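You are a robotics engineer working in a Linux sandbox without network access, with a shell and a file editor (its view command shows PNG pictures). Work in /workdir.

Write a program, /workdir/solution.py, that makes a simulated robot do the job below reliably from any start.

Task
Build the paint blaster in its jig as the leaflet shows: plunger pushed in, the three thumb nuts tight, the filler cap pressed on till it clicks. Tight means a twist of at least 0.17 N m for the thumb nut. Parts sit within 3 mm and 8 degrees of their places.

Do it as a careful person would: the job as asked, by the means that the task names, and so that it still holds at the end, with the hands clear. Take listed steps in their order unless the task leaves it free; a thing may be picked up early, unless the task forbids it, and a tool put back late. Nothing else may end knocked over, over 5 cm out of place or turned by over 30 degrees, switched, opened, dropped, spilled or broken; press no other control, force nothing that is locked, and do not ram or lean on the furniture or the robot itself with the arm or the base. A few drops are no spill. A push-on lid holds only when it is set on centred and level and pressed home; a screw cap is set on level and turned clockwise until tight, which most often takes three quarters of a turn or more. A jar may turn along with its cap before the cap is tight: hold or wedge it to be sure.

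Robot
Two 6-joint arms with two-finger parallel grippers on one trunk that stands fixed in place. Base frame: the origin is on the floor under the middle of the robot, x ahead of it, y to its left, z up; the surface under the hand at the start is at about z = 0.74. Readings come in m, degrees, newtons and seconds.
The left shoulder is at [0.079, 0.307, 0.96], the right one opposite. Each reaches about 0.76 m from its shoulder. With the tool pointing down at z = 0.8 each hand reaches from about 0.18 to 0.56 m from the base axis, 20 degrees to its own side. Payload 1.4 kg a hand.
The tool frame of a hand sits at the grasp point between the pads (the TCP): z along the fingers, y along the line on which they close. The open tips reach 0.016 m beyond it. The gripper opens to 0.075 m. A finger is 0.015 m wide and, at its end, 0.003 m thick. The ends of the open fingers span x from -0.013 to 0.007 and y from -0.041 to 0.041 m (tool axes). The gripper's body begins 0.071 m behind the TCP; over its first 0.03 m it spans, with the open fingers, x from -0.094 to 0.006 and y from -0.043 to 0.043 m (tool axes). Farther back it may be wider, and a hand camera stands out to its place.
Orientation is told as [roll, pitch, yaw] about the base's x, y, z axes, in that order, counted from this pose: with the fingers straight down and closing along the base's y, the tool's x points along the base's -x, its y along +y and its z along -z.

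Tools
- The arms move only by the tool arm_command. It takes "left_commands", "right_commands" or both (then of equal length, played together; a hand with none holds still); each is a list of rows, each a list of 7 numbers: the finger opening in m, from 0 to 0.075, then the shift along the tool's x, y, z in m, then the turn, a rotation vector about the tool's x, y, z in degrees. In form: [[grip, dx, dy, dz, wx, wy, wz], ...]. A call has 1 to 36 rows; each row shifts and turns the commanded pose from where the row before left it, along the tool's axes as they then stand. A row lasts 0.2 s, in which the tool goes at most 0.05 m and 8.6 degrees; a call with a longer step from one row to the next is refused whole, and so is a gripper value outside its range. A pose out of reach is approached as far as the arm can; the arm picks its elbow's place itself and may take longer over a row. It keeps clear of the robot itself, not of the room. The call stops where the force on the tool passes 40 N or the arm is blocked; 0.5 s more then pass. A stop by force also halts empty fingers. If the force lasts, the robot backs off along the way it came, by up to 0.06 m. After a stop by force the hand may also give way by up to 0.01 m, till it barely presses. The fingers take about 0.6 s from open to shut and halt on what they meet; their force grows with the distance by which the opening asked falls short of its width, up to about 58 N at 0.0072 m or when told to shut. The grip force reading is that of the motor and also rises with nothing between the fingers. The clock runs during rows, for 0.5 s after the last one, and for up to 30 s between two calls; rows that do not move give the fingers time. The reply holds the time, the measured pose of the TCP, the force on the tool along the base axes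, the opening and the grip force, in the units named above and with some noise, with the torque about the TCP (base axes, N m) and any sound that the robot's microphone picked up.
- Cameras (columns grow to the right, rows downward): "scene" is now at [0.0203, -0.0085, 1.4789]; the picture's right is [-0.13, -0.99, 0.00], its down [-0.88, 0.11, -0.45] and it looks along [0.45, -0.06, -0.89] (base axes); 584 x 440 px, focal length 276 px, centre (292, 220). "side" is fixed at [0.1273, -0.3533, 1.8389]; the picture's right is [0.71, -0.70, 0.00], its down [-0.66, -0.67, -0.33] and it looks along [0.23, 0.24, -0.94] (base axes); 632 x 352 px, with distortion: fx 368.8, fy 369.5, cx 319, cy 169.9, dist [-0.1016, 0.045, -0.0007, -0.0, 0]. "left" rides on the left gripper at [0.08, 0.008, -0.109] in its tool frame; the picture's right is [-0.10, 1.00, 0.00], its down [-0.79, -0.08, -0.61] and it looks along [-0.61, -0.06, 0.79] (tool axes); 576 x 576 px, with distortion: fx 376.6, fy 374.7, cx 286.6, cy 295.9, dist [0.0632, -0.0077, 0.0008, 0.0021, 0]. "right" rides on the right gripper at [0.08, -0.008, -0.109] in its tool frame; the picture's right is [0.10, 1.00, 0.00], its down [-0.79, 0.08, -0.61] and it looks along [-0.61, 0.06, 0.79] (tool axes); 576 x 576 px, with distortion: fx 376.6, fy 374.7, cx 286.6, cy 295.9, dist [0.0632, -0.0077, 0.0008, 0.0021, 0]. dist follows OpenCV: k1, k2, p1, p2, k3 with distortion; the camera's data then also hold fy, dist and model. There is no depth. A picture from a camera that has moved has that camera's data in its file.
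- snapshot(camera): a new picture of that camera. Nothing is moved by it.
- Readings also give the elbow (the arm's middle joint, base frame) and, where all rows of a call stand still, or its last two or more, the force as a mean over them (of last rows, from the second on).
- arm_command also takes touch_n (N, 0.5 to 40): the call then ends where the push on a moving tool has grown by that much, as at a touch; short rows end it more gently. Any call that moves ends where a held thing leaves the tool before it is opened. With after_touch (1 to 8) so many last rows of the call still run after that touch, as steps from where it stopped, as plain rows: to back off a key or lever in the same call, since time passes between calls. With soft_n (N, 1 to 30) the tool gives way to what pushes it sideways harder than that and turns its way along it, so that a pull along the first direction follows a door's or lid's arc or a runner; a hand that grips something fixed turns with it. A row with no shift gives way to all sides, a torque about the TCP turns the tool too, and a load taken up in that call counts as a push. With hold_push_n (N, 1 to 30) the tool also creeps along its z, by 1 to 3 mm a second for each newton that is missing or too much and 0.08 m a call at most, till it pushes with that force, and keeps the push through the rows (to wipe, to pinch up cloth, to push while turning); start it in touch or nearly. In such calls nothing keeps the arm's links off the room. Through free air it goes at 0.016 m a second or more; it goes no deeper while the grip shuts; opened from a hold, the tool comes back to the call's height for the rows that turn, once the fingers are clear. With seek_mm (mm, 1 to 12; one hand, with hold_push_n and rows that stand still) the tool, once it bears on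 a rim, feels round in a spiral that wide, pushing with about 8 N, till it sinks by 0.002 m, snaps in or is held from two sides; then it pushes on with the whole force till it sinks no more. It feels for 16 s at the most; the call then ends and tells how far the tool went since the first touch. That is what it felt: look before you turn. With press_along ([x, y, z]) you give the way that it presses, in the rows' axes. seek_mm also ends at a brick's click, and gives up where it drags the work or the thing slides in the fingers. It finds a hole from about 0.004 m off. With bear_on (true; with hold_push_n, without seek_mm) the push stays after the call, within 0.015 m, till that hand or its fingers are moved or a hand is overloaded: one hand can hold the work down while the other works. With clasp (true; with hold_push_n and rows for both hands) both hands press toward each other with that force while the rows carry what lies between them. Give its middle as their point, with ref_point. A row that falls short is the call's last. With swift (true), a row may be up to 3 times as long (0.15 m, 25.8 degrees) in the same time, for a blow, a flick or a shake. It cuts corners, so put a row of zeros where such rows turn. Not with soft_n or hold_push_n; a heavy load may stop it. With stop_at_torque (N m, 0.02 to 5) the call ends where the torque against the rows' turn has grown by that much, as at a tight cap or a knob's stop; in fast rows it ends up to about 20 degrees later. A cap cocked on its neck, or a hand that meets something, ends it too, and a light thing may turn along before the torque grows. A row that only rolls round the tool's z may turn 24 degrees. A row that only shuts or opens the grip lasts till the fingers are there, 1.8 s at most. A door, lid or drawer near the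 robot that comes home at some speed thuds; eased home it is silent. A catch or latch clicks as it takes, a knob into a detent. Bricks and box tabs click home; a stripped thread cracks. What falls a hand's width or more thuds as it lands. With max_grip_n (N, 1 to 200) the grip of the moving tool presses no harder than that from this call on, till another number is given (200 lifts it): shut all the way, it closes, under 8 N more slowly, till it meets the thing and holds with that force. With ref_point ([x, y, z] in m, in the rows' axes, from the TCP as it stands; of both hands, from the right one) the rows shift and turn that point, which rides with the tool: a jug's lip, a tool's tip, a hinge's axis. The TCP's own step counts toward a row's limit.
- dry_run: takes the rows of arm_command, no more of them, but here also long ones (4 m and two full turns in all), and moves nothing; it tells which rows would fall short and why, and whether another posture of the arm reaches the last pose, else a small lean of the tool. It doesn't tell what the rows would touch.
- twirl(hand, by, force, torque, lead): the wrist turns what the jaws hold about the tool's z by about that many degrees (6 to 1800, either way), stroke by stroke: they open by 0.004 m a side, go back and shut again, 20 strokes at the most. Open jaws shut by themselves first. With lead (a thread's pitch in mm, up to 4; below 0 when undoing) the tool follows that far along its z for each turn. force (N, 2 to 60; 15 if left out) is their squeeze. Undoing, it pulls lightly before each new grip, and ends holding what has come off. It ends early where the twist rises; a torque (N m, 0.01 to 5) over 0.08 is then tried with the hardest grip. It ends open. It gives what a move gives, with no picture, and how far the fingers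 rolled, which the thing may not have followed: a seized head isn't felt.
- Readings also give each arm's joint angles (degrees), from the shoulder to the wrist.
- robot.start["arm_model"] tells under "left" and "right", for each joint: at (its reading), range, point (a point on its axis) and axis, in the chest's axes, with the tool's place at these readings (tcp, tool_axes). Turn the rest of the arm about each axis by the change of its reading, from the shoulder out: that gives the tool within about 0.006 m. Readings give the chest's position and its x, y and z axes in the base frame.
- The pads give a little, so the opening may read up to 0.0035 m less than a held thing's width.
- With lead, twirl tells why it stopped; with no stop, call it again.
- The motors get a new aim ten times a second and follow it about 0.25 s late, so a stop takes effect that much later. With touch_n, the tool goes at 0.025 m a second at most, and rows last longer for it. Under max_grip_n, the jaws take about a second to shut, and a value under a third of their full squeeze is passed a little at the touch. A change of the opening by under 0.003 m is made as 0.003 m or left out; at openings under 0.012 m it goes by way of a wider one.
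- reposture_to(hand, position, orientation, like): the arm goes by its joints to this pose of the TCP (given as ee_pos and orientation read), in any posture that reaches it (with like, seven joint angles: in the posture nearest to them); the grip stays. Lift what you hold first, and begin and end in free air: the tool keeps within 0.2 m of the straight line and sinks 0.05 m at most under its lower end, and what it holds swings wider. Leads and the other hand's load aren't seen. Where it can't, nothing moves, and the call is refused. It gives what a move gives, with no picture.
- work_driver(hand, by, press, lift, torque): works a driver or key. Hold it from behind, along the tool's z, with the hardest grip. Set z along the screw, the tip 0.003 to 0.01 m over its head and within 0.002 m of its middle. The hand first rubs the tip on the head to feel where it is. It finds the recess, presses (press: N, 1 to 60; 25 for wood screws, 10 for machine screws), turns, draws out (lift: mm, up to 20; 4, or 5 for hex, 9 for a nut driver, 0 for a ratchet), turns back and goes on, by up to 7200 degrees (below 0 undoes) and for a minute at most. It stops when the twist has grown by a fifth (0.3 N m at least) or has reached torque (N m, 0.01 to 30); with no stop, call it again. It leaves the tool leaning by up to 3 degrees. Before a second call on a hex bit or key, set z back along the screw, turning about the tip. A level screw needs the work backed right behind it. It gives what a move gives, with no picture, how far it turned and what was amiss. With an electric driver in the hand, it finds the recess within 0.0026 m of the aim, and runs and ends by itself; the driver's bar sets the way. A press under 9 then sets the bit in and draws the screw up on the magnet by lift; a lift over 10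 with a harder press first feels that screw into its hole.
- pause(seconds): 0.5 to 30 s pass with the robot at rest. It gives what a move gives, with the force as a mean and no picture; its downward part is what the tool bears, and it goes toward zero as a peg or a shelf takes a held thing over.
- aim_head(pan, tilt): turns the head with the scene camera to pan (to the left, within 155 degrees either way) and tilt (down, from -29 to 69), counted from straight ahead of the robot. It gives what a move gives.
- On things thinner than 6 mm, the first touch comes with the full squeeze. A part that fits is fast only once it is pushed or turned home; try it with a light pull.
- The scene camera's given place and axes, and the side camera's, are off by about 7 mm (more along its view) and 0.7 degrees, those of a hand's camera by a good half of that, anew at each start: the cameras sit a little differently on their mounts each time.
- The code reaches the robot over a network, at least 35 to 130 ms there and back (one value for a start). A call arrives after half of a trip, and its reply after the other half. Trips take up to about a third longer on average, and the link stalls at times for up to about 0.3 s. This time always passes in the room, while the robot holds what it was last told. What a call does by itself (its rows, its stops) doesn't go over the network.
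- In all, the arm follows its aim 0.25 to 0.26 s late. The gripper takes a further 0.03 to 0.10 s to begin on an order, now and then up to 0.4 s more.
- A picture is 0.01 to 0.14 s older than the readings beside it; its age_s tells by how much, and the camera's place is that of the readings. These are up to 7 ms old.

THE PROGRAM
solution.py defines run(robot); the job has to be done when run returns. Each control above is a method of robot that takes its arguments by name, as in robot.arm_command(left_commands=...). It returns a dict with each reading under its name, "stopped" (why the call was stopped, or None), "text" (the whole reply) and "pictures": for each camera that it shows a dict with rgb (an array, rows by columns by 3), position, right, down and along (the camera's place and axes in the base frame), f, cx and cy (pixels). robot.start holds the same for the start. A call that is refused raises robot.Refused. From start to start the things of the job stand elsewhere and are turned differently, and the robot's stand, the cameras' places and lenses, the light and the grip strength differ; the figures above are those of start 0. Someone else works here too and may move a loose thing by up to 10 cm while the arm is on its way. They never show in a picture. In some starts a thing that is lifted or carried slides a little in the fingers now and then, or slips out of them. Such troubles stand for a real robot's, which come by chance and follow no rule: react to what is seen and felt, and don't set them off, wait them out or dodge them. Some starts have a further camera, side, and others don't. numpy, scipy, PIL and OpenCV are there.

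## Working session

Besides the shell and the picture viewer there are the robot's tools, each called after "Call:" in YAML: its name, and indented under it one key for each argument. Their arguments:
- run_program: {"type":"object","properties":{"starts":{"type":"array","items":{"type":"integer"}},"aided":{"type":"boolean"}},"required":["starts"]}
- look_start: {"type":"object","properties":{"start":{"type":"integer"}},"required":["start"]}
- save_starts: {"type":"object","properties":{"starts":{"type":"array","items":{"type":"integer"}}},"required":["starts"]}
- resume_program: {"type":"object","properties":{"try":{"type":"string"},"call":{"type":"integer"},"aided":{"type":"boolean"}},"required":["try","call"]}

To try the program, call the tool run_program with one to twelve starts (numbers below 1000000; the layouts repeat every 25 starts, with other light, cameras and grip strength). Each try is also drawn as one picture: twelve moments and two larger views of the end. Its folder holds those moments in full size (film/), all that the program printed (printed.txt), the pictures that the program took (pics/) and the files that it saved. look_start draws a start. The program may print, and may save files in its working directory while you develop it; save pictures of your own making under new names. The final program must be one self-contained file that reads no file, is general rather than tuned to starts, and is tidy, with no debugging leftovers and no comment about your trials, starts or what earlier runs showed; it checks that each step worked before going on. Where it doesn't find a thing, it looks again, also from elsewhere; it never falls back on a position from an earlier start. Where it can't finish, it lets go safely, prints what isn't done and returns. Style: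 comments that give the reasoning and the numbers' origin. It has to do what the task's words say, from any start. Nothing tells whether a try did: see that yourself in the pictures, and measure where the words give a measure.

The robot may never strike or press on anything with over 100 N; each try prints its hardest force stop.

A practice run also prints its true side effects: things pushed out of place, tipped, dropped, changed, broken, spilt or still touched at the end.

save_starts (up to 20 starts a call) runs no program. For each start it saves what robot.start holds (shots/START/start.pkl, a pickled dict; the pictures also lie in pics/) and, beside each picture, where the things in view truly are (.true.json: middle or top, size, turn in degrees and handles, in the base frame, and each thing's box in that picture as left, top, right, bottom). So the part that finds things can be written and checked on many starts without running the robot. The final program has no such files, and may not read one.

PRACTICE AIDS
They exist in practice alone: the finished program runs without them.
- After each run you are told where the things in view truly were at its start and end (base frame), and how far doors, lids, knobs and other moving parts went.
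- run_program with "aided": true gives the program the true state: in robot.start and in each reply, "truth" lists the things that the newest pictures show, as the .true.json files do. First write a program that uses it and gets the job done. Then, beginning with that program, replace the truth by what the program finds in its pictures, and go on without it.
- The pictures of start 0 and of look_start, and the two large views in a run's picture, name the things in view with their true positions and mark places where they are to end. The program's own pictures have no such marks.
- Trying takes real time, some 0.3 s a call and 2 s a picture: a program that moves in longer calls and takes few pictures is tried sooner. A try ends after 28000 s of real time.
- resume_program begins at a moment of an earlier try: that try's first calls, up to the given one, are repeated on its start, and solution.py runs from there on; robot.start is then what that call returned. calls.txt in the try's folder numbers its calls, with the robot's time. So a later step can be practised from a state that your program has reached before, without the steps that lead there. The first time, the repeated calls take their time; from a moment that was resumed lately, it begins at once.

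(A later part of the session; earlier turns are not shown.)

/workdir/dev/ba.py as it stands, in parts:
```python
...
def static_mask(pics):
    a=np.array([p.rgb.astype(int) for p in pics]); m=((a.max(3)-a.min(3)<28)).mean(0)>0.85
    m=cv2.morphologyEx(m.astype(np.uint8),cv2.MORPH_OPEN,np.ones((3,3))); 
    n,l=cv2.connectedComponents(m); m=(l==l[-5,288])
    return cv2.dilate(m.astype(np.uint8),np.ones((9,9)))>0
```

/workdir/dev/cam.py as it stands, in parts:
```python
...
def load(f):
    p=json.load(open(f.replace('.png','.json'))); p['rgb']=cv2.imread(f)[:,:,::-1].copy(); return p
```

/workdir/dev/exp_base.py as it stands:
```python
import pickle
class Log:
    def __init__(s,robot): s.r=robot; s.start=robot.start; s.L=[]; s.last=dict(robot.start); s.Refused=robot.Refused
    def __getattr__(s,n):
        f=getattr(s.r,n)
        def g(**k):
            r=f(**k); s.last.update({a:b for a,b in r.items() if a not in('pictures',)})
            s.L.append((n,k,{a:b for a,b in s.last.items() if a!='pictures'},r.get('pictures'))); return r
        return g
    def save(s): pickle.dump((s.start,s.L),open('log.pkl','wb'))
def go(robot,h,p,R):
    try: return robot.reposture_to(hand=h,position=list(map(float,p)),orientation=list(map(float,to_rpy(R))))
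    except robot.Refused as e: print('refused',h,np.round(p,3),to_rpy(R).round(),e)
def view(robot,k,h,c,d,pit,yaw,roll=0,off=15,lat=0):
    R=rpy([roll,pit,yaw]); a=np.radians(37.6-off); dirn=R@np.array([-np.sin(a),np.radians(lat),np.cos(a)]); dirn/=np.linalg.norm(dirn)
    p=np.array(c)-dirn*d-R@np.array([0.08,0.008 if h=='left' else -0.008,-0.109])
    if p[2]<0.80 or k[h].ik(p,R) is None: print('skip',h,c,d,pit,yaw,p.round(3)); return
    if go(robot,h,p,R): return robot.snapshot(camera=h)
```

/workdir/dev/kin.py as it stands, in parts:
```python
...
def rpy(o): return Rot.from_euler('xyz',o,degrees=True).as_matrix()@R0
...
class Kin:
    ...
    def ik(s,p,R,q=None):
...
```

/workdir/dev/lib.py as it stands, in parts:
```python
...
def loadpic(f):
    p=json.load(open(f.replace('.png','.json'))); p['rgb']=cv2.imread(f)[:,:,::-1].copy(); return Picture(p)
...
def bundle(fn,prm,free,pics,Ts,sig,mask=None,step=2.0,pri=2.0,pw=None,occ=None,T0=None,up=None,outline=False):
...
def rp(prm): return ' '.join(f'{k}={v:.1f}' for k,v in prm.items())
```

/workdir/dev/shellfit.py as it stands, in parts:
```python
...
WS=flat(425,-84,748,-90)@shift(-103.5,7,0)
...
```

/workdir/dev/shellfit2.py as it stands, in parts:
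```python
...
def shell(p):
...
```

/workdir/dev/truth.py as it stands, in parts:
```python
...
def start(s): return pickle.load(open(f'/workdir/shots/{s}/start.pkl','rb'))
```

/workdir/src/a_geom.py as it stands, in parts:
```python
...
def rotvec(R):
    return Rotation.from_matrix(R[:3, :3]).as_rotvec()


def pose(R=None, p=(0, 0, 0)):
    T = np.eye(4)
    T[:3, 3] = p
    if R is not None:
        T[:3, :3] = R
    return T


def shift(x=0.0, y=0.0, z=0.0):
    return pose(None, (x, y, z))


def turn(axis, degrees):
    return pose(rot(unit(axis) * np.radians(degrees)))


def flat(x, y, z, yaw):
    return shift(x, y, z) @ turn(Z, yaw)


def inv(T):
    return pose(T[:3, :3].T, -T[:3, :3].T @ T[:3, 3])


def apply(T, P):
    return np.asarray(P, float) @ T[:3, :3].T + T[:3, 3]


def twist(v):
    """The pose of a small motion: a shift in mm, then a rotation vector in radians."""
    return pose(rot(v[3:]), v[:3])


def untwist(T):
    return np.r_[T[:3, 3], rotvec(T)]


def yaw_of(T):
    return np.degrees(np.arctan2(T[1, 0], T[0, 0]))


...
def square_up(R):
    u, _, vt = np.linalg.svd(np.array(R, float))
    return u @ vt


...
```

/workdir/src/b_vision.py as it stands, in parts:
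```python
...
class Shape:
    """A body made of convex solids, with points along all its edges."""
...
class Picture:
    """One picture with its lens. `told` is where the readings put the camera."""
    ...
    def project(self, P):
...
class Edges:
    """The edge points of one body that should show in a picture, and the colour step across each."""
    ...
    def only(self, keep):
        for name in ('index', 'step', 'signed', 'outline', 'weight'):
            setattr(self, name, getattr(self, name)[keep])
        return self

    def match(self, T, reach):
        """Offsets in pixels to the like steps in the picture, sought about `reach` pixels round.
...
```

View /workdir/tmp/a.png

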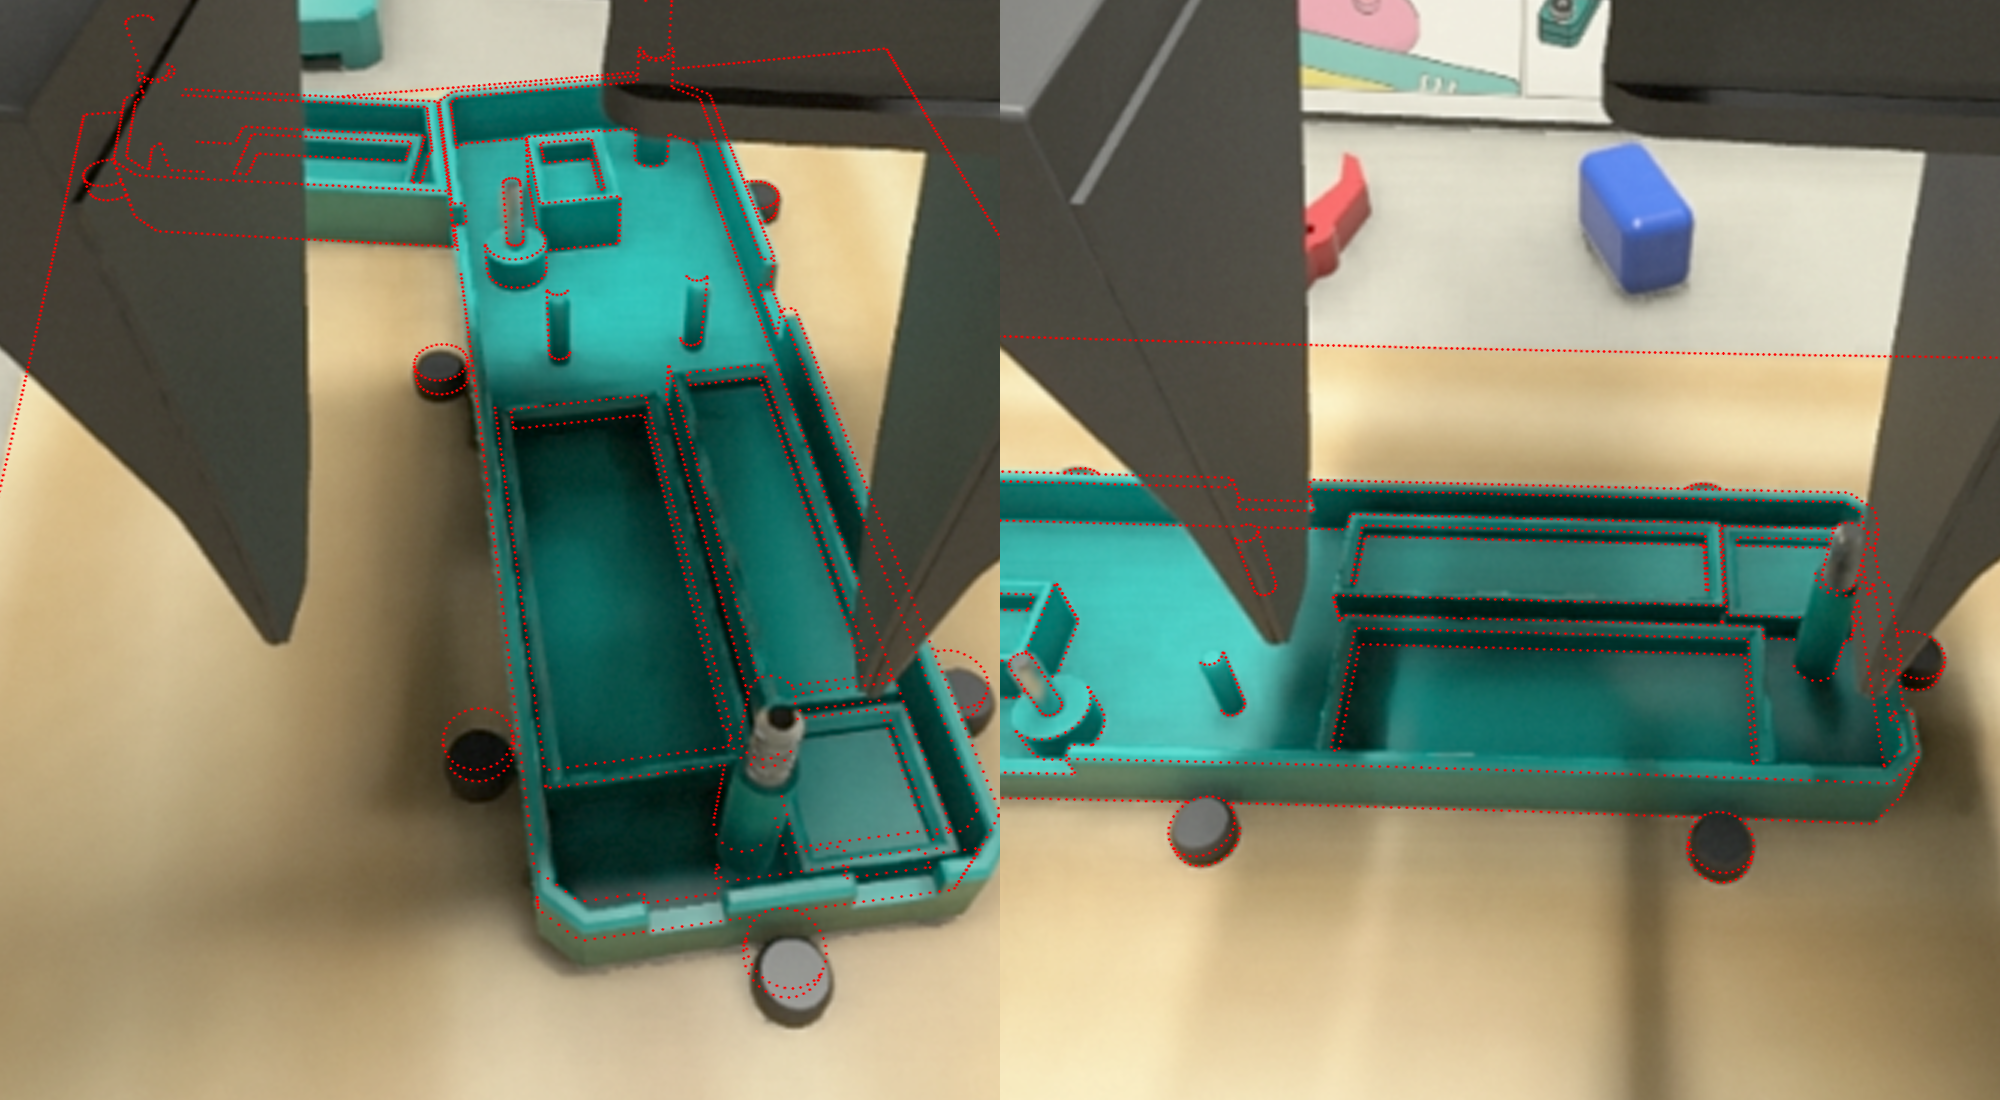

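```bash
cd /workdir/dev; cat > errfit.py <<'E'
from lib import *
from shellfit2 import shell,WS
from kin import Kin
from scipy.optimize import least_squares
fs,prm,Ts=pickle.load(open('../tmp/shell3.pkl','rb')); pics=[loadpic(f) for f in fs]; mask=np.load('../tmp/maskR.npy')
st,L=pickle.load(open('../runs/007_start0/log.pkl','rb')); k=Kin(st['arm_model']['right'])
Q=[np.radians(np.array(r['right_joint angles'])[[0,1,3,4,5,6]]) for n,a,r,p in L if n=='snapshot' and a['camera']=='right']
M=pose(square_up(np.array([[.1,1,0],[-.79,.08,-.61],[-.61,.06,.79]]).T),(80,-8,-109))
def fk(q): p,R=k.fk(q); return pose(R,p*1000)
Ms=[inv(fk(q))@p.told for q,p in zip(Q,pics)]; print(np.mean(Ms,0).round(4), np.std(Ms,0)[:3,3]); M=np.mean(Ms,0); M[:3,:3]=square_up(M[:3,:3])
def pred(x,j):
    return pics[j].told@inv(M)@inv(fk(Q[j]))@fk(Q[j]+np.radians(x[:6]))@M@twist(np.r_[x[6:9],np.radians(x[9:12])])
def res(x,J):
    r=[untwist(inv(shift(*x[12:15])@WS@inv(Ts[j]))@pred(x,j))*[1,1,1,200,200,200] for j in J]
    return np.r_[np.ravel(r),x[:6]/10,x[6:9]/10,x[9:12],x[12:]/3]
good=[j for j in range(16) if j not in (6,7,13,14)]
x=least_squares(res,np.zeros(15),args=(good,)).x; print(x)
for j in (6,7,13,14): Ts[j]=inv(pred(x,j))@shift(*x[12:15])@WS
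free=[k for k in prm if k not in('L','ng')]
for sg in (2,2,1.5,1.5,1,1,1,1,1,1): r,sd=bundle(shell,prm,free,pics,Ts,sg,mask,2.5)
print(r.T,rp(prm)); pickle.dump((fs,prm,Ts),open('../tmp/shell4.pkl','wb'))
x=least_squares(res,np.zeros(15),args=(range(16),)).x; print(x)
print(np.c_[np.degrees(Q).round(),res(x,range(16))[:96].reshape(-1,6)/[1,1,1,3.5,3.5,3.5]])
E
python3 errfit.py
```

```text
[[   0.1    -0.79   -0.61   80.38]
 [   1.      0.08    0.06   -7.68]
 [  -0.     -0.61    0.79 -109.47]
 [   0.      0.      0.      1.  ]] [0.48 0.61 0.47]
[-0.03 -0.05  0.08 -2.34 -0.21  3.02  1.02 -1.76 -4.79 -0.3  -0.07 -0.04  7.11  4.94 -1.28]
[[0.29 0.39 0.33 0.4  0.41 0.45 0.52 0.65 0.37 0.41 0.39 0.38 0.56 0.73 0.76 0.46 0.31 0.36 0.38 0.43]
 [0.67 0.66 0.66 0.58 0.55 0.51 0.07 0.08 0.54 0.59 0.5  0.56 0.48 0.09 0.04 0.6  0.64 0.64 0.61 0.61]] L=220.0 H=69.7 c0=4.2 c1x=11.9 c1y=12.0 c2=5.1 c3=5.7 wt=2.9 h=16.0 fl=2.7 ng=10.0 gx0=4.0 gx1=43.7 gy=-0.4 g1x=-13.0 g1y=-74.2 g2x=-8.3 gb=-80.1 g3x=19.8 g4x=26.8 g4y=-74.1 tn0=80.4 tn1=97.7 tnz=8.7 bn0=48.9 bn1=67.0 bnz=10.2 pn0=15.2 pn1=26.6 pnz=11.8 nn0=45.2 nn1=58.6 nnz=10.8 s1x=16.9 s1y=54.0 s2x=206.2 s2y=33.8 s3x=8.9 s3y=-66.2 sr=4.4 sz=31.3 str=3.0 stz=43.7 p1x=89.1 p1y=19.9 p2x=89.0 p2y=49.9 pr=2.3 pz=20.7 tx=58.1 ty=13.6 tr=7.2 tz=11.0 tpr=1.8 tpz=26.7 cx=152.1 cy=20.9 cdx=80.0 cdy=28.4 cz=8.9 pt=3.2 bx=147.1 by=52.1 bdx=74.0 bdy=15.9 bz=12.3 nx=201.1 ny=51.9 ndx=19.9 ndy=17.9 nz=10.5 sx=38.0 sy=30.0 sdx=21.7 sdy=12.8 spz=16.1 ax=17.0 ay=-31.2 adx=21.8 ady=41.8 az=9.5 aa=-13.0 j0x=6.0 j0y=-87.0 j1x=90.1 j1y=-6.6 j2x=185.2 j2y=-6.7 j3x=-6.5 j3y=29.9 j4x=40.0 j4y=76.4 j5x=185.2 j5y=76.4 j6x=226.6 j6y=35.8 jr=6.0 jz=4.2 w0=-30.1 w1=269.8 w2=-98.2 w3=133.3 wz=-8.1 cf=3.1 af=3.9 bf=8.5 nf=7.6 sf=10.5
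[ 1.37  0.95 -2.56 -0.69 -0.31  4.37 -0.61 -3.73 -3.85 -0.72  0.14  0.19  4.59 16.64  1.24]
[[ 30.    44.    63.    73.    90.    30.    -2.28  -1.48  -0.18  -0.27   0.21   0.27]
 [ 36.    18.   107.    37.    99.    25.    -1.66   0.84   1.74  -0.61   0.61   0.62]
 [ 33.    42.    66.    72.    90.   -28.    -2.06  -1.63  -0.77  -0.38   0.54   0.32]
 [ 28.    41.    69.    70.    90.    88.    -0.61   0.57  -0.11  -0.08   0.12   0.23]
 [ 33.    38.    74.    69.    90.   -76.    -2.28  -2.22  -0.83  -0.53   0.37   0.16]
 [ 28.    38.    73.    69.    90.   117.    -0.41  -0.05   0.37  -0.25   0.1    0.24]
 [ 17.    68.    35.    86.    87.    17.    -3.57   1.15  -1.27   0.13   0.62  -0.19]
 [ 24.    45.    80.    56.    90.   -56.     6.97  -5.89  -0.17  -1.72  -3.15  -2.96]
 [ 14.    44.    80.    56.    90.    84.     2.5    0.03   1.94  -0.32   0.27   0.26]
 [ 32.    52.    65.    63.    90.   -48.    -1.28  -0.85   0.78  -0.53   0.49   0.12]
 [ 23.    49.    70.    61.    90.    93.     0.69  -1.25   0.02  -0.31   0.16   0.19]
 [ 38.    66.    36.    77.    90.   -42.     2.52  -1.43   0.13  -0.53   0.48   0.14]
 [ 30.    58.    54.    69.    90.   100.    -2.24  -1.93  -1.87  -0.24   0.26   0.25]
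 [ 37.    71.    31.    87.    84.    37.     5.13   4.27   2.48   2.55  -2.25  -0.41]
 [ 46.    51.    67.    62.    90.   -34.    -0.92  11.38   0.72   3.46   1.15   0.62]
 [ 38.    44.    79.    57.    90.   107.    -0.9   -2.05  -1.11  -0.3   -0.01   0.11]]
```

```bash
cd /workdir/dev; cat > t.py <<'E'
from lib import *
st,L=pickle.load(open('../runs/007_start0/log.pkl','rb'))
for i,(n,a,r,p) in enumerate(L):
    if n=='snapshot' and a['camera']=='right':
        n0,a0,r0,_=L[i-1]; print(np.round(a0['position'],4),np.round(a0['orientation']),r0['right_ee_pos'],r0['right_orientation'],r0['right_force'],r0['time_s'],r0['stopped'],p['right']['age_s'])
print(L[-1][2]['text'])
E
python3 t.py; grep -n "reposture" ../runs/007_start0/calls.txt | tail -3
```

```text
[ 0.41 -0.07  0.9 ] [0. 0. 0.] [0.4105, -0.0719, 0.8963] [0.4, 0.0, 0.1] [-5.6, -3.6, -1.3] 40.0 None 0.015
[ 0.36 -0.08  0.88] [ -0. -20.  10.] [0.3657, -0.0832, 0.8774] [0.2, -20.0, 9.7] [3.5, 3.7, 0.2] 41.4 None 0.013
[ 0.42 -0.1   0.9 ] [ 0.  0. 60.] [0.4144, -0.0961, 0.8965] [-0.1, 0.0, 60.3] [-5.1, -3.8, -0.6] 42.7 None 0.018
[ 0.43 -0.06  0.9 ] [  0.   0. -60.] [0.4288, -0.055, 0.8927] [-0.2, 0.0, -59.9] [6.6, 3.5, 0.5] 44.2 None 0.019
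[ 0.44 -0.11  0.9 ] [  0.   0. 110.] [0.4355, -0.1064, 0.8925] [0.4, 0.2, 109.5] [-0.7, -0.7, 0.5] 46.1 None 0.038
[ 0.44 -0.06  0.9 ] [  0.   0. -90.] [0.4411, -0.0548, 0.8946] [-0.3, -0.1, -89.0] [-1.3, -2.0, -0.4] 48.1 None 0.037
[ 0.47 -0.15  0.83] [ 0. 10.  0.] [0.4718, -0.1519, 0.8325] [-0.1, 9.7, -0.2] [-6.8, -1.7, 0.1] 49.6 None 0.032
[ 0.46 -0.16  0.83] [ 0.  0. 80.] [0.4522, -0.1666, 0.818] [1.1, 0.3, 79.8] [2.0, -0.1, -1.1] 51.0 None 0.033
[ 0.47 -0.15  0.83] [  0.   0. -70.] [0.4689, -0.1499, 0.8245] [-0.2, 0.0, -69.6] [5.8, 1.6, -0.8] 52.7 None 0.037
[ 0.46 -0.09  0.83] [ 0.  0. 80.] [0.4556, -0.0952, 0.8278] [-0.2, -0.1, 79.8] [-3.8, -1.8, -0.2] 54.4 None 0.044
[ 0.47 -0.08  0.83] [  0.   0. -70.] [0.4689, -0.08, 0.8233] [-0.6, 0.0, -69.9] [-0.5, -0.6, -1.3] 56.0 None 0.037
[ 0.46 -0.02  0.83] [ 0.  0. 80.] [0.4571, -0.0248, 0.8293] [-0.1, -0.2, 79.8] [-5.9, -4.4, -0.5] 57.7 None 0.021
[ 0.47 -0.01  0.83] [  0.   0. -70.] [0.4692, -0.0102, 0.8234] [-0.4, -0.3, -69.7] [5.2, 3.0, -1.7] 59.5 None 0.014
[0.4  0.01 0.83] [ 0. 10.  0.] [0.3956, 0.0079, 0.8281] [-0.3, 9.8, -0.2] [-0.7, -0.2, 0.4] 60.7 None 0.016
[ 0.38 -0.    0.83] [ 0.  0. 80.] [0.3808, -0.0038, 0.8217] [0.0, -0.5, 80.0] [2.6, 2.0, -0.1] 62.0 None 0.035
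[0.4  0.01 0.83] [  0.   0. -70.] [0.3933, 0.0091, 0.8232] [-0.5, -0.2, -69.8] [-0.4, -1.8, -0.7] 63.7 None 0.028
taken
80:80 63.7 s reposture_to
82:82 65.3 s reposture_to
83:83 66.9 s reposture_to
```

```bash
cd /workdir/dev; cat > t.py <<'E'
from lib import *
from shellfit2 import shell,WS
fs,prm,Ts=pickle.load(open('../tmp/shell4.pkl','rb')); pics=[loadpic(f) for f in fs]; mask=np.load('../tmp/maskR.npy')
sh=Shape(shell(prm),3)
def track(pic,T,reaches):
    for k,sg in enumerate(reaches):
        e=Edges(pic,sh,T,[],T[:3,2])
        if sg>3: e.only(e.outline)
        px=pic.project(apply(T,sh.points[e.index])).round().astype(int); e.only(~mask[px[:,1],px[:,0]])
        for it in range(3):
            o,w,G=e.match(T,sg); q=w.mean(); w=w*e.weight; c=inv(T)[:3,3]+inv(T)[:3,2]*160; J=np.c_[G,np.cross(sh.points[e.index]-c,G)]
            d=np.linalg.solve(J.T@(J*w[:,None])/sg+np.diag([.05]*3+[1e3]*3),J.T@(w*o)/sg); T=T@shift(*c)@twist(d)@shift(*-c)
    return T,q
M=pose(square_up(np.array([[.1,1,0],[-.79,.08,-.61],[-.61,.06,.79]]).T),(80,-8,-109))
for j in range(20):
    p=pics[j]; t=time.time(); T,q=track(p,inv(p.told)@WS,(16,12,8,5,3,2,1.2,1)); Ts[j]=T
    A=p.told@inv(M); B=WS@inv(T)@inv(M)
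    print(fs[j][-13:-10],round(q,2),round(time.time()-t,2),round(yaw_of(A@turn(Y,180))),'dp',B[:3,3]-A[:3,3],'dR world',np.degrees(rotvec(B@inv(A))),'tool',np.degrees(rotvec(inv(A)@B)))
pickle.dump((fs,prm,Ts),open('../tmp/shell5.pkl','wb'))
E
python3 t.py
```

```text
058 0.67 0.32 0 dp [-2.7   3.84  3.86] dR world [ 1.43 -2.18 -2.98] tool [-1.43 -2.21  2.96]
060 0.65 0.33 9 dp [-4.82  3.02  4.85] dR world [ 2.57 -1.57 -2.8 ] tool [-1.18 -1.99  3.4 ]
063 0.66 0.32 60 dp [-3.73 -0.71  2.87] dR world [ 1.74 -2.21 -3.14] tool [ 1.05 -2.6   3.14]
065 0.58 0.31 -60 dp [1.38 4.91 4.62] dR world [ 0.9  -2.19 -2.97] tool [-2.34 -0.31  2.97]
067 0.55 0.29 109 dp [-1.58 -3.14  4.17] dR world [ 1.81 -1.78 -3.17] tool [ 2.27 -1.15  3.16]
070 0.51 0.3 -89 dp [4.1  4.46 6.2 ] dR world [ 0.94 -1.87 -2.95] tool [-1.88  0.93  2.95]
072 0.56 0.23 0 dp [5.82 3.76 6.86] dR world [ 1.03 -4.12 -3.11] tool [-1.54 -4.12  2.89]
074 0.53 0.26 80 dp [-9.86 -6.48 -2.13] dR world [ 0.49 -0.78 -3.32] tool [ 0.66 -0.71  3.31]
076 0.54 0.17 -70 dp [3.74 3.06 5.51] dR world [ 0.54 -2.13 -3.03] tool [-2.19 -0.21  3.03]
079 0.59 0.26 80 dp [-2.35 -3.11  3.07] dR world [ 1.73 -1.96 -3.28] tool [ 1.63 -2.05  3.27]
081 0.5 0.23 -70 dp [3.19 3.56 4.95] dR world [ 0.86 -2.09 -3.01] tool [-2.26  0.12  3.01]
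083 0.56 0.2 80 dp [-3.24 -3.26  2.46] dR world [ 1.92 -1.76 -3.23] tool [ 1.41 -2.2   3.23]
086 0.48 0.28 -70 dp [2.54 3.76 4.1 ] dR world [ 1.01 -1.84 -3.04] tool [-2.06  0.34  3.05]
088 0.58 0.21 0 dp [4.61 6.12 7.39] dR world [ 1.91 -3.42 -3.33] tool [-2.46 -3.41  2.97]
090 0.54 0.17 80 dp [-13.99 -12.66  -8.43] dR world [ 0.08  0.39 -3.16] tool [-0.39 -0.03  3.16]
092 0.6 0.31 -70 dp [2.01 4.71 5.17] dR world [ 1.39 -1.9  -2.98] tool [-2.25  0.67  2.98]
023 0.64 0.31 0 dp [-2.21  3.53  3.37] dR world [ 1.28 -2.29 -2.87] tool [-1.3  -2.26  2.88]
025 0.64 0.25 0 dp [-1.27  1.93  3.14] dR world [ 1.13 -2.39 -3.11] tool [-1.14 -2.36  3.12]
027 0.61 0.24 0 dp [-3.14  4.    3.49] dR world [ 1.39 -2.08 -2.95] tool [-1.37 -2.09  2.96]
029 0.61 0.25 0 dp [-1.89  3.59  2.94] dR world [ 1.45 -1.76 -3.19] tool [-1.45 -1.76  3.19]
```

```bash
cd /workdir; cat dev/kin.py dev/exp_base.py > solution.py; cat >> solution.py <<'E'
def run(robot):
    robot=Log(robot)
    S=np.array([t for t in robot.start['truth'] if 'shell' in t['name']][0]['centre'])
    h='right' if S[1]<0.05 else 'left'; o='left' if h=='right' else 'right'
    go(robot,o,[0.25,0.45 if o=='left' else -0.45,0.95],rpy([0,0,0]))
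    go(robot,h,[S[0]-0.01,S[1],0.835],rpy([0,0,0]))
    def cmd(row,n=1,g=0.075):
        robot.arm_command(**{h+'_commands':[[g]+list(row)]*n}); robot.snapshot(camera=h)
    robot.snapshot(camera=h); robot.pause(seconds=1); robot.snapshot(camera=h)
    for a in (4,4,-4,-4,-4,-4,-8,-8,-8,8,8,8,4,4): cmd([0,0,0,0,a/2,0],2)
    for a in (4,4,8,-8,-4,-4,-4,-4,-8,8,4,4): cmd([0,0,0,a/2,0,0],2)
    for a in (4,4,-4,-4,-4,4): cmd([0,0,0,0,0,a/2],2)
    for ax in (0,1,2):
        for s in (-0.02,0.02):
            r=[0]*6; r[ax]=s; cmd(r,2)
    for g in (0.06,0.045,0.03,0.015,0.0,0.075): cmd([0]*6,1,g)
    robot.save()
E
```

```text
(no output)
```

Call:
run_program:
  starts: [1,10]
  aided: true

```text
start 1: the program ran to its end; ended at 51 s after 93 calls; force stops 0; side effects: none; picture: runs/008_start1/film.png
truly, at the start (base frame, m): pump cylinder middle [0.39, -0.368, 0.754], turned -8.0 degrees; blaster plunger middle [0.512, 0.405, 0.749], turned -14.0 degrees; valve block middle [0.498, -0.49, 0.753], turned 121.0 degrees; blaster barrel middle [0.319, -0.425, 0.748], turned 166.0 degrees; nozzle middle [0.24, -0.283, 0.749], turned 74.0 degrees; blaster trigger middle [0.616, -0.312, 0.746], turned -14.0 degrees; trigger spring middle [0.409, 0.353, 0.746], turned -115.0 degrees; air chamber middle [0.536, -0.303, 0.753], turned -172.0 degrees; blaster tank middle [0.488, 0.118, 0.761], turned 153.0 degrees; blaster cover middle [0.303, 0.196, 0.754], turned 91.0 degrees; filler cap middle [0.369, -0.287, 0.746], turned -104.0 degrees; thumb nut middle [0.551, -0.238, 0.745], turned -101.0 degrees; thumb nut middle [0.376, -0.48, 0.745], turned 137.0 degrees; thumb nut middle [0.475, -0.423, 0.745], turned -131.0 degrees; studded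 blaster shell middle [0.375, -0.084, 0.771], turned -90.0 degrees; plunger rest middle [0.5, 0.265, 0.745], turned -90.0 degrees
truly, at the end (base frame, m): pump cylinder middle [0.39, -0.368, 0.754], turned -8.0 degrees; blaster plunger middle [0.512, 0.405, 0.749], turned -14.0 degrees; valve block middle [0.498, -0.49, 0.753], turned 121.0 degrees; blaster barrel middle [0.319, -0.425, 0.748], turned 166.0 degrees; nozzle middle [0.24, -0.283, 0.749], turned 74.0 degrees; blaster trigger middle [0.616, -0.312, 0.746], turned -14.0 degrees; trigger spring middle [0.409, 0.353, 0.746], turned -115.0 degrees; air chamber middle [0.536, -0.303, 0.753], turned -172.0 degrees; blaster tank middle [0.488, 0.118, 0.761], turned 153.0 degrees; blaster cover middle [0.303, 0.196, 0.754], turned 91.0 degrees; filler cap middle [0.369, -0.287, 0.746], turned -104.0 degrees; thumb nut middle [0.551, -0.238, 0.745], turned -101.0 degrees; thumb nut middle [0.376, -0.48, 0.745], turned 137.0 degrees; thumb nut middle [0.475, -0.423, 0.745], turned -131.0 degrees; studded blaster shell middle [0.375, -0.084, 0.771], turned -90.0 degrees; blaster leaflet middle [0.715, -0.004, 0.873], turned -81.0 degrees

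start 10: the program ran to its end; ended at 54 s after 93 calls; force stops 0; side effects: none; picture: runs/008_start10/film.png
truly, at the start (base frame, m): pump cylinder middle [0.359, -0.241, 0.754], turned 5.0 degrees; blaster plunger middle [0.63, 0.321, 0.749], turned -54.0 degrees; valve block middle [0.479, -0.32, 0.753], turned 117.0 degrees; blaster barrel middle [0.265, -0.211, 0.748], turned -44.0 degrees; nozzle middle [0.268, -0.311, 0.749], turned -77.0 degrees; blaster trigger middle [0.477, -0.151, 0.746], turned 85.0 degrees; trigger spring middle [0.525, 0.269, 0.746], turned -58.0 degrees; air chamber middle [0.597, -0.088, 0.753], turned -178.0 degrees; blaster tank middle [0.243, 0.176, 0.761], turned -101.0 degrees; blaster cover middle [0.278, 0.37, 0.754], turned -88.0 degrees; filler cap middle [0.56, -0.193, 0.746], turned -83.0 degrees; thumb nut middle [0.571, 0.038, 0.745], turned 138.0 degrees; thumb nut middle [0.222, -0.018, 0.745], turned 160.0 degrees; thumb nut middle [0.282, -0.402, 0.745], turned 129.0 degrees; studded blaster shell middle [0.375, 0.066, 0.771], turned -90.0 degrees; plunger rest middle [0.5, 0.415, 0.745], turned -90.0 degrees
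truly, at the end (base frame, m): pump cylinder middle [0.359, -0.241, 0.754], turned 5.0 degrees; blaster plunger middle [0.63, 0.321, 0.749], turned -54.0 degrees; valve block middle [0.479, -0.32, 0.753], turned 117.0 degrees; blaster barrel middle [0.265, -0.211, 0.748], turned -44.0 degrees; nozzle middle [0.268, -0.311, 0.749], turned -77.0 degrees; blaster trigger middle [0.477, -0.151, 0.746], turned 85.0 degrees; trigger spring middle [0.525, 0.269, 0.746], turned -58.0 degrees; air chamber middle [0.597, -0.088, 0.753], turned -178.0 degrees; blaster tank middle [0.243, 0.176, 0.761], turned -101.0 degrees; blaster cover middle [0.278, 0.37, 0.754], turned -88.0 degrees; filler cap middle [0.56, -0.193, 0.746], turned -83.0 degrees; thumb nut middle [0.571, 0.038, 0.745], turned 138.0 degrees; thumb nut middle [0.222, -0.018, 0.745], turned 160.0 degrees; thumb nut middle [0.282, -0.402, 0.745], turned 129.0 degrees; studded blaster shell middle [0.375, 0.066, 0.771], turned -90.0 degrees; blaster leaflet middle [0.732, 0.041, 0.873], turned -93.0 degrees
```

```bash
cd /workdir/dev; cat > sweep.py <<'E'
from lib import *
from shellfit2 import shell
from kin import Kin
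from ba import static_mask
_,prm,_=pickle.load(open('../tmp/shell4.pkl','rb')); sh=Shape(shell(prm),3)
def track(pic,T,reaches,mask):
    for k,sg in enumerate(reaches):
        e=Edges(pic,sh,T,[],T[:3,2])
        if sg>3: e.only(e.outline)
        px=pic.project(apply(T,sh.points[e.index])).round().astype(int); e.only(~mask[px[:,1],px[:,0]])
        for it in range(3):
            o,w,G=e.match(T,sg); q=w.mean(); w=w*e.weight; c=inv(T)[:3,3]+inv(T)[:3,2]*160; J=np.c_[G,np.cross(sh.points[e.index]-c,G)]
            d=np.linalg.solve(J.T@(J*w[:,None])/sg+np.diag([.05]*3+[1e3]*3),J.T@(w*o)/sg); T=T@shift(*c)@twist(d)@shift(*-c)
    return T,q
def poses(run):
    st,L=pickle.load(open(run+'/log.pkl','rb'))
    S=np.array([t for t in st['truth'] if 'shell' in t['name']][0]['centre'])*1000
    WS=flat(S[0],S[1],748,-90)@shift(-103.5,5,0)
    sn=[(a['camera'],r,Picture(p[a['camera']])) for n,a,r,p in L if n=='snapshot']; mask=static_mask([s[2] for s in sn[:-6]])
    out=[]
    for h,r,p in sn[:-6]:
        T,q=track(p,inv(p.told)@WS,(16,12,8,5,3,2,1.2,1),mask); out.append((h,r,p.told,WS@inv(T),q))
    return st,out
if __name__=='__main__':
  for run in sys.argv[1:]:
    st,out=poses(run); pickle.dump((st,out),open(run+'/poses.pkl','wb'))
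    for h,r,told,C,q in out:
        A=pose(Rotation.from_euler('xyz',r[h+'_orientation'],degrees=True).as_matrix()@np.diag([-1,1,-1]),np.array(r[h+'_ee_pos'])*1000)
        B=C@inv(told)@A
        print(round(q,1),np.round(r[h+'_orientation']),'dp',(B[:3,3]-A[:3,3]).round(1),'dR',np.degrees(rotvec(B@inv(A))).round(1))
    print(r[h+'_joint angles'])
E
python3 sweep.py ../runs/008_start1 > ../tmp/o1 & python3 sweep.py ../runs/008_start10 > ../tmp/o2; wait; paste ../tmp/o1 ../tmp/o2 | tr -s ' '
```

```text
0.6 [ 1. -0. 0.] dp [-6.9 -1.7 1.3] dR [-0.6 1.8 1.9]	0.6 [-0. 0. -0.] dp [ 4.4 7.7 -2.9] dR [-2.2 3.1 2.9]
0.6 [ 0. -0. 0.] dp [-6.3 -1.3 0.5] dR [-0.6 1.8 1.9]	0.6 [-0. 0. -0.] dp [ 4.6 7.4 -2.7] dR [-2.3 3. 2.9]
0.6 [-0. 4. -0.] dp [-5.2 -1.1 1.4] dR [-0.4 1.5 1.8]	0.6 [0. 4. 0.] dp [ 5.4 6.8 -2.5] dR [-2.2 2.8 3. ]
0.6 [ 0. 7. -0.] dp [-4.7 -1.2 1.8] dR [-0.3 1.5 1.7]	0.6 [-0. 7. 0.] dp [ 5.6 6.4 -2.4] dR [-2.2 2.6 3.2]
0.6 [-0. 5. 0.] dp [-4.6 -3.1 1.6] dR [-0.2 1.9 1.5]	0.6 [0. 5. 0.] dp [ 5.6 8.4 -3. ] dR [-2.2 3. 3.3]
0.6 [0. 0. 0.] dp [-5.7 -3.4 0.4] dR [-0.6 1.9 1.6]	0.6 [0. 1. 0.] dp [ 5. 8.5 -2.8] dR [-2.2 3.1 3.1]
0.6 [ 0. -4. 0.] dp [-6. -3.3 -0.4] dR [-0.7 2.1 1.6]	0.6 [ 0. -3. 0.] dp [ 4.5 8.8 -3.1] dR [-2.3 3.1 2.8]
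0.6 [ 0. -7. 0.] dp [-6.4 -3.4 -0.8] dR [-0.9 1.9 1.6]	0.6 [ 0. -7. -0.] dp [ 4.2 9.4 -3.8] dR [-2.3 3.2 2.6]
0.6 [ 0. -15. 0.] dp [-6.7 -3.8 -3.2] dR [-1.2 2. 1.7]	0.7 [ -0. -15. -0.] dp [ 4.1 9.8 -4.1] dR [-2.4 3.3 2. ]
0.6 [ -0. -23. 0.] dp [-6.3 -3.9 -4.9] dR [-1.5 2. 1.7]	0.6 [ 0. -24. -0.] dp [ 3.2 9.3 -4.9] dR [-2.3 3.3 1.4]
0.6 [ -0. -32. 0.] dp [-5.7 -4.2 -7.2] dR [-1.9 2. 1.7]	0.6 [ 0. -32. -0.] dp [ 3.7 10.1 -5.4] dR [-2.3 3.4 0.9]
0.6 [ 0. -25. 0.] dp [-7. -2.9 -4.7] dR [-1.6 1.9 1.9]	0.6 [ 0. -24. -0.] dp [ 3. 8.5 -4.7] dR [-2.3 3.3 1.2]
0.6 [ -0. -16. -0.] dp [-7.7 -1.7 -2.3] dR [-1.3 1.8 1.9]	0.7 [ -0. -16. 0.] dp [ 3.3 8.4 -3.9] dR [-2.3 3.2 1.8]
0.6 [-0. -9. -0.] dp [-6.5 -3.4 -0.9] dR [-1.1 1.9 1.7]	0.6 [-0. -9. 0.] dp [ 3.4 8. -3.1] dR [-2.2 3.1 2.3]
0.6 [ 0. -4. 0.] dp [-6.7 -1.8 0.1] dR [-0.8 1.8 1.9]	0.6 [-0. -4. 0.] dp [ 4. 7.6 -2.9] dR [-2.2 3. 2.5]
0.6 [ 0. -1. -0.] dp [-6. -1.7 0.5] dR [-0.7 1.6 1.8]	0.6 [-0. -0. 0.] dp [ 4.7 7. -2.8] dR [-2.3 2.8 2.7]
0.6 [-4. -0. 0.] dp [-4.7 -2.6 0.4] dR [-0.5 1.8 1.5]	0.6 [-3. 0. 0.] dp [ 3.9 7.2 -2.8] dR [-2.2 3.1 2.7]
0.6 [-7. -0. 0.] dp [-4.6 -2.3 0.5] dR [-0.5 1.9 1.5]	0.6 [-7. 0. 0.] dp [ 4. 7. -2.2] dR [-2.3 3.1 2.5]
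0.6 [-15. 0. 0.] dp [-4.3 -1.9 0.4] dR [-0.5 2.1 1.3]	0.7 [-16. 0. 0.] dp [ 4.4 7.2 -1.4] dR [-2.5 3.2 2.1]
0.6 [-9. 0. -0.] dp [-6. -0.9 0.4] dR [-0.7 2. 1.6]	0.6 [-8. -0. 0.] dp [ 5.4 8.3 -1.6] dR [-2.5 3.1 2.7]
0.6 [-5. 1. -0.] dp [-6. -1.7 0.4] dR [-0.7 1.9 1.7]	0.6 [-5. -0. -0.] dp [ 5.3 8.4 -2.1] dR [-2.4 3. 2.8]
0.6 [-1. 0. -0.] dp [-6.7 -1.6 0.2] dR [-0.8 1.8 1.8]	0.6 [-0. -0. -0.] dp [ 5.6 8.2 -2.5] dR [-2.5 2.9 3.1]
0.6 [ 4. 0. -0.] dp [-6.4 -2.4 0.4] dR [-0.7 1.7 1.8]	0.6 [ 4. 0. -0.] dp [ 5.6 8.4 -3.1] dR [-2.3 2.9 3.2]
0.6 [ 7. 0. -0.] dp [-6.6 -2.2 0.3] dR [-0.6 1.7 1.9]	0.7 [ 8. -0. -0.] dp [ 5.7 8.3 -3.5] dR [-2.3 2.8 3.4]
0.6 [16. 0. 0.] dp [-6.6 -1.8 0.7] dR [-0.6 1.5 2. ]	0.7 [15. -0. -0.] dp [ 5.5 8.6 -4.1] dR [-2.1 2.7 3.8]
0.6 [8. 0. 0.] dp [-5.5 -3. 1.1] dR [-0.4 1.5 1.7]	0.7 [8. 0. 0.] dp [ 4.1 7.7 -4.1] dR [-1.8 2.9 3.2]
0.6 [ 4. -0. 0.] dp [-4.9 -2.7 1.1] dR [-0.3 1.5 1.6]	0.6 [4. 0. 0.] dp [ 4.1 7.4 -3.2] dR [-2. 3. 3.]
0.6 [ 1. -0. 0.] dp [-5.3 -3. 0.6] dR [-0.5 1.7 1.6]	0.6 [0. 0. 0.] dp [ 4.2 7.6 -2.8] dR [-2.1 3. 2.8]
0.6 [ 0. 0. -4.] dp [-5.6 -1.1 0.8] dR [-0.5 1.6 1.9]	0.6 [ 0. 0. -4.] dp [ 5.3 7.9 -3. ] dR [-2.2 2.9 2.9]
0.6 [ 0. 0. -8.] dp [-6.2 -0.7 0.5] dR [-0.6 1.9 1.9]	0.6 [ 0. -0. -8.] dp [ 5.7 8. -3.1] dR [-2.2 2.9 3.1]
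0.6 [ 0. 0. -4.] dp [-5.3 -1.8 0.6] dR [-0.5 1.6 1.6]	0.6 [ 0. -0. -4.] dp [ 5.3 8.2 -3. ] dR [-2.2 3.1 2.8]
0.6 [ 0. -0. -1.] dp [-5.3 -3.2 0.6] dR [-0.7 1.8 1.5]	0.6 [ 0. 0. -0.] dp [ 4.4 7.1 -2.8] dR [-2.2 2.9 2.7]
0.6 [ 0. -0. 4.] dp [-5.1 -3.7 0.8] dR [-0.6 1.7 1.5]	0.6 [0. 1. 4.] dp [ 3.9 7.6 -2.8] dR [-2.2 3. 2.7]
0.6 [ 0. -0. 0.] dp [-6.2 -2.3 0.5] dR [-0.7 1.8 1.8]	0.6 [0. 0. 0.] dp [ 4.8 8.1 -2.9] dR [-2.2 3. 2.9]
0.6 [ 0. -0. -0.] dp [-6. -1.3 0.9] dR [-0.4 1.6 1.9]	0.6 [-0. -0. 0.] dp [ 5.3 7.2 -3.1] dR [-2.4 2.7 2.8]
0.6 [-0. 0. 0.] dp [-5.8 -3.4 0.5] dR [-0.7 1.9 1.6]	0.6 [ 0. 0. -0.] dp [ 4.9 9. -3.1] dR [-2.1 3.1 3. ]
0.6 [-0. 0. 0.] dp [-6.5 -1.6 0.6] dR [-0.5 1.9 1.8]	0.7 [-0. -0. -0.] dp [ 6.1 9.3 -3.3] dR [-2. 3.1 3. ]
0.6 [ 0. -0. 0.] dp [-5. -2.8 0.7] dR [-0.5 1.6 1.6]	0.6 [0. 0. 0.] dp [ 4.1 7.6 -3.1] dR [-2.1 3.1 2.8]
0.6 [-0. 0. 0.] dp [-5.1 -2.6 0.3] dR [-0.6 1.7 1.6]	0.6 [0. 0. 0.] dp [ 4.9 6.8 -2.8] dR [-2.2 2.9 2.9]
0.6 [ 0. -0. 0.] dp [-5.6 -3.3 0.9] dR [-0.6 1.8 1.6]	0.6 [-0. -0. 0.] dp [ 3.8 7.2 -2.6] dR [-2.2 3. 2.8]
[31.8, 36.0, 0.0, 89.8, 54.0, 89.9, 31.7]	[33.9, 38.4, 0.0, 86.0, 55.4, 90.0, 34.1]
```

```bash
cd /workdir; cat dev/kin.py dev/exp_base.py > solution.py; cat >> solution.py <<'E'
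def run(robot):
    robot=Log(robot)
    k={h:Kin(robot.start['arm_model'][h]) for h in ('left','right')}
    for q in k.values(): q.lim=q.lim+np.radians([6,-6])
    T={}
    for t in robot.start['truth']: T.setdefault(t['name'],[]).append(t)
    S=T['studded blaster shell'][0]['centre']
    key=(round(S[0],2),round(S[1],2))
    names=['pump cylinder','blaster trigger','nozzle','trigger spring','blaster tank','thumb nut'] if S[1]>0.05 else ['blaster plunger','air chamber','filler cap','valve block','blaster barrel','blaster cover']
    go(robot,'left',[0.25,0.45,0.95],rpy([0,0,0])); go(robot,'right',[0.25,-0.45,0.95],rpy([0,0,0]))
    r=robot.snapshot(camera='scene')
    for t in r['truth']: T.setdefault(t['name'],[]).append(t)
    for n in names:
        t=min(T[n],key=lambda t:abs(np.hypot(t['centre'][0]-0.06,abs(t['centre'][1])-0.3)-0.3)); c=np.array(t['centre']); h='left' if c[1]>0 else 'right'
        big=n in('blaster cover',)
        print(n,len(robot.L),t)
        go(robot,h,[min(c[0],0.42),c[1],0.90],rpy([0,0,0]))
        az=np.degrees(np.arctan2(c[1]-(0.3 if h=='left' else -0.3),c[0]-0.06))
        for yaw,pit,off,d in ((-105,-30,24,0.135),(-50,-40,22,0.135),(0,-30,24,0.135),(0,5,28,0.19),(50,-40,22,0.135),(105,-30,24,0.135)):
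            R=rpy([0,pit,yaw+az]); a=np.radians(37.6-(15 if big else off)); dirn=R@np.array([-np.sin(a),0,np.cos(a)])
            for dd in np.arange(d+0.09*big,0.3,0.01):
                p=c-dirn*dd-R@np.array([0.08,0.008 if h=='left' else -0.008,-0.109])
                if p[2]>0.805 and k[h].ik(p,R) is not None:
                    if go(robot,h,p+[0,0,0.05],R): 
                        v=R.T@[0,0,-0.025]; robot.arm_command(**{h+'_commands':[[0.075,*v,0,0,0]]*2+[[0.075,0,0,0,0,0,0]]}); robot.snapshot(camera=h); robot.L[-1][2]['part']=t
                        robot.arm_command(**{h+'_commands':[[0.075,*(-v),0,0,0]]*2})
                    break
        go(robot,h,[0.25,0.45 if h=='left' else -0.45,0.95],rpy([0,0,0]))
    if S[1]>0.05:
        # the left gripper as the right camera sees it
        for g in (0.075,0.0):
          for yawl in (-90,-45,0,45,90):
            if g==0 and yawl not in (-90,0): continue
            go(robot,'left',[0.38,0.06,0.93],rpy([0,0,yawl])); robot.arm_command(left_commands=[[g,0,0,0,0,0,0]]*4)
            R=rpy([0,-70,75]); a=np.radians(37.6-20); dirn=R@np.array([-np.sin(a),0,np.cos(a)])
            p=np.array([0.38,0.06,0.95])-dirn*0.25-R@np.array([0.08,-0.008,-0.109])
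            if yawl==-90 and g>0: go(robot,'right',p,R)
            robot.snapshot(camera='right'); robot.L[-1][2]['part']={'name':'gripper'}
    robot.save()
E
```

```text
(no output)
```

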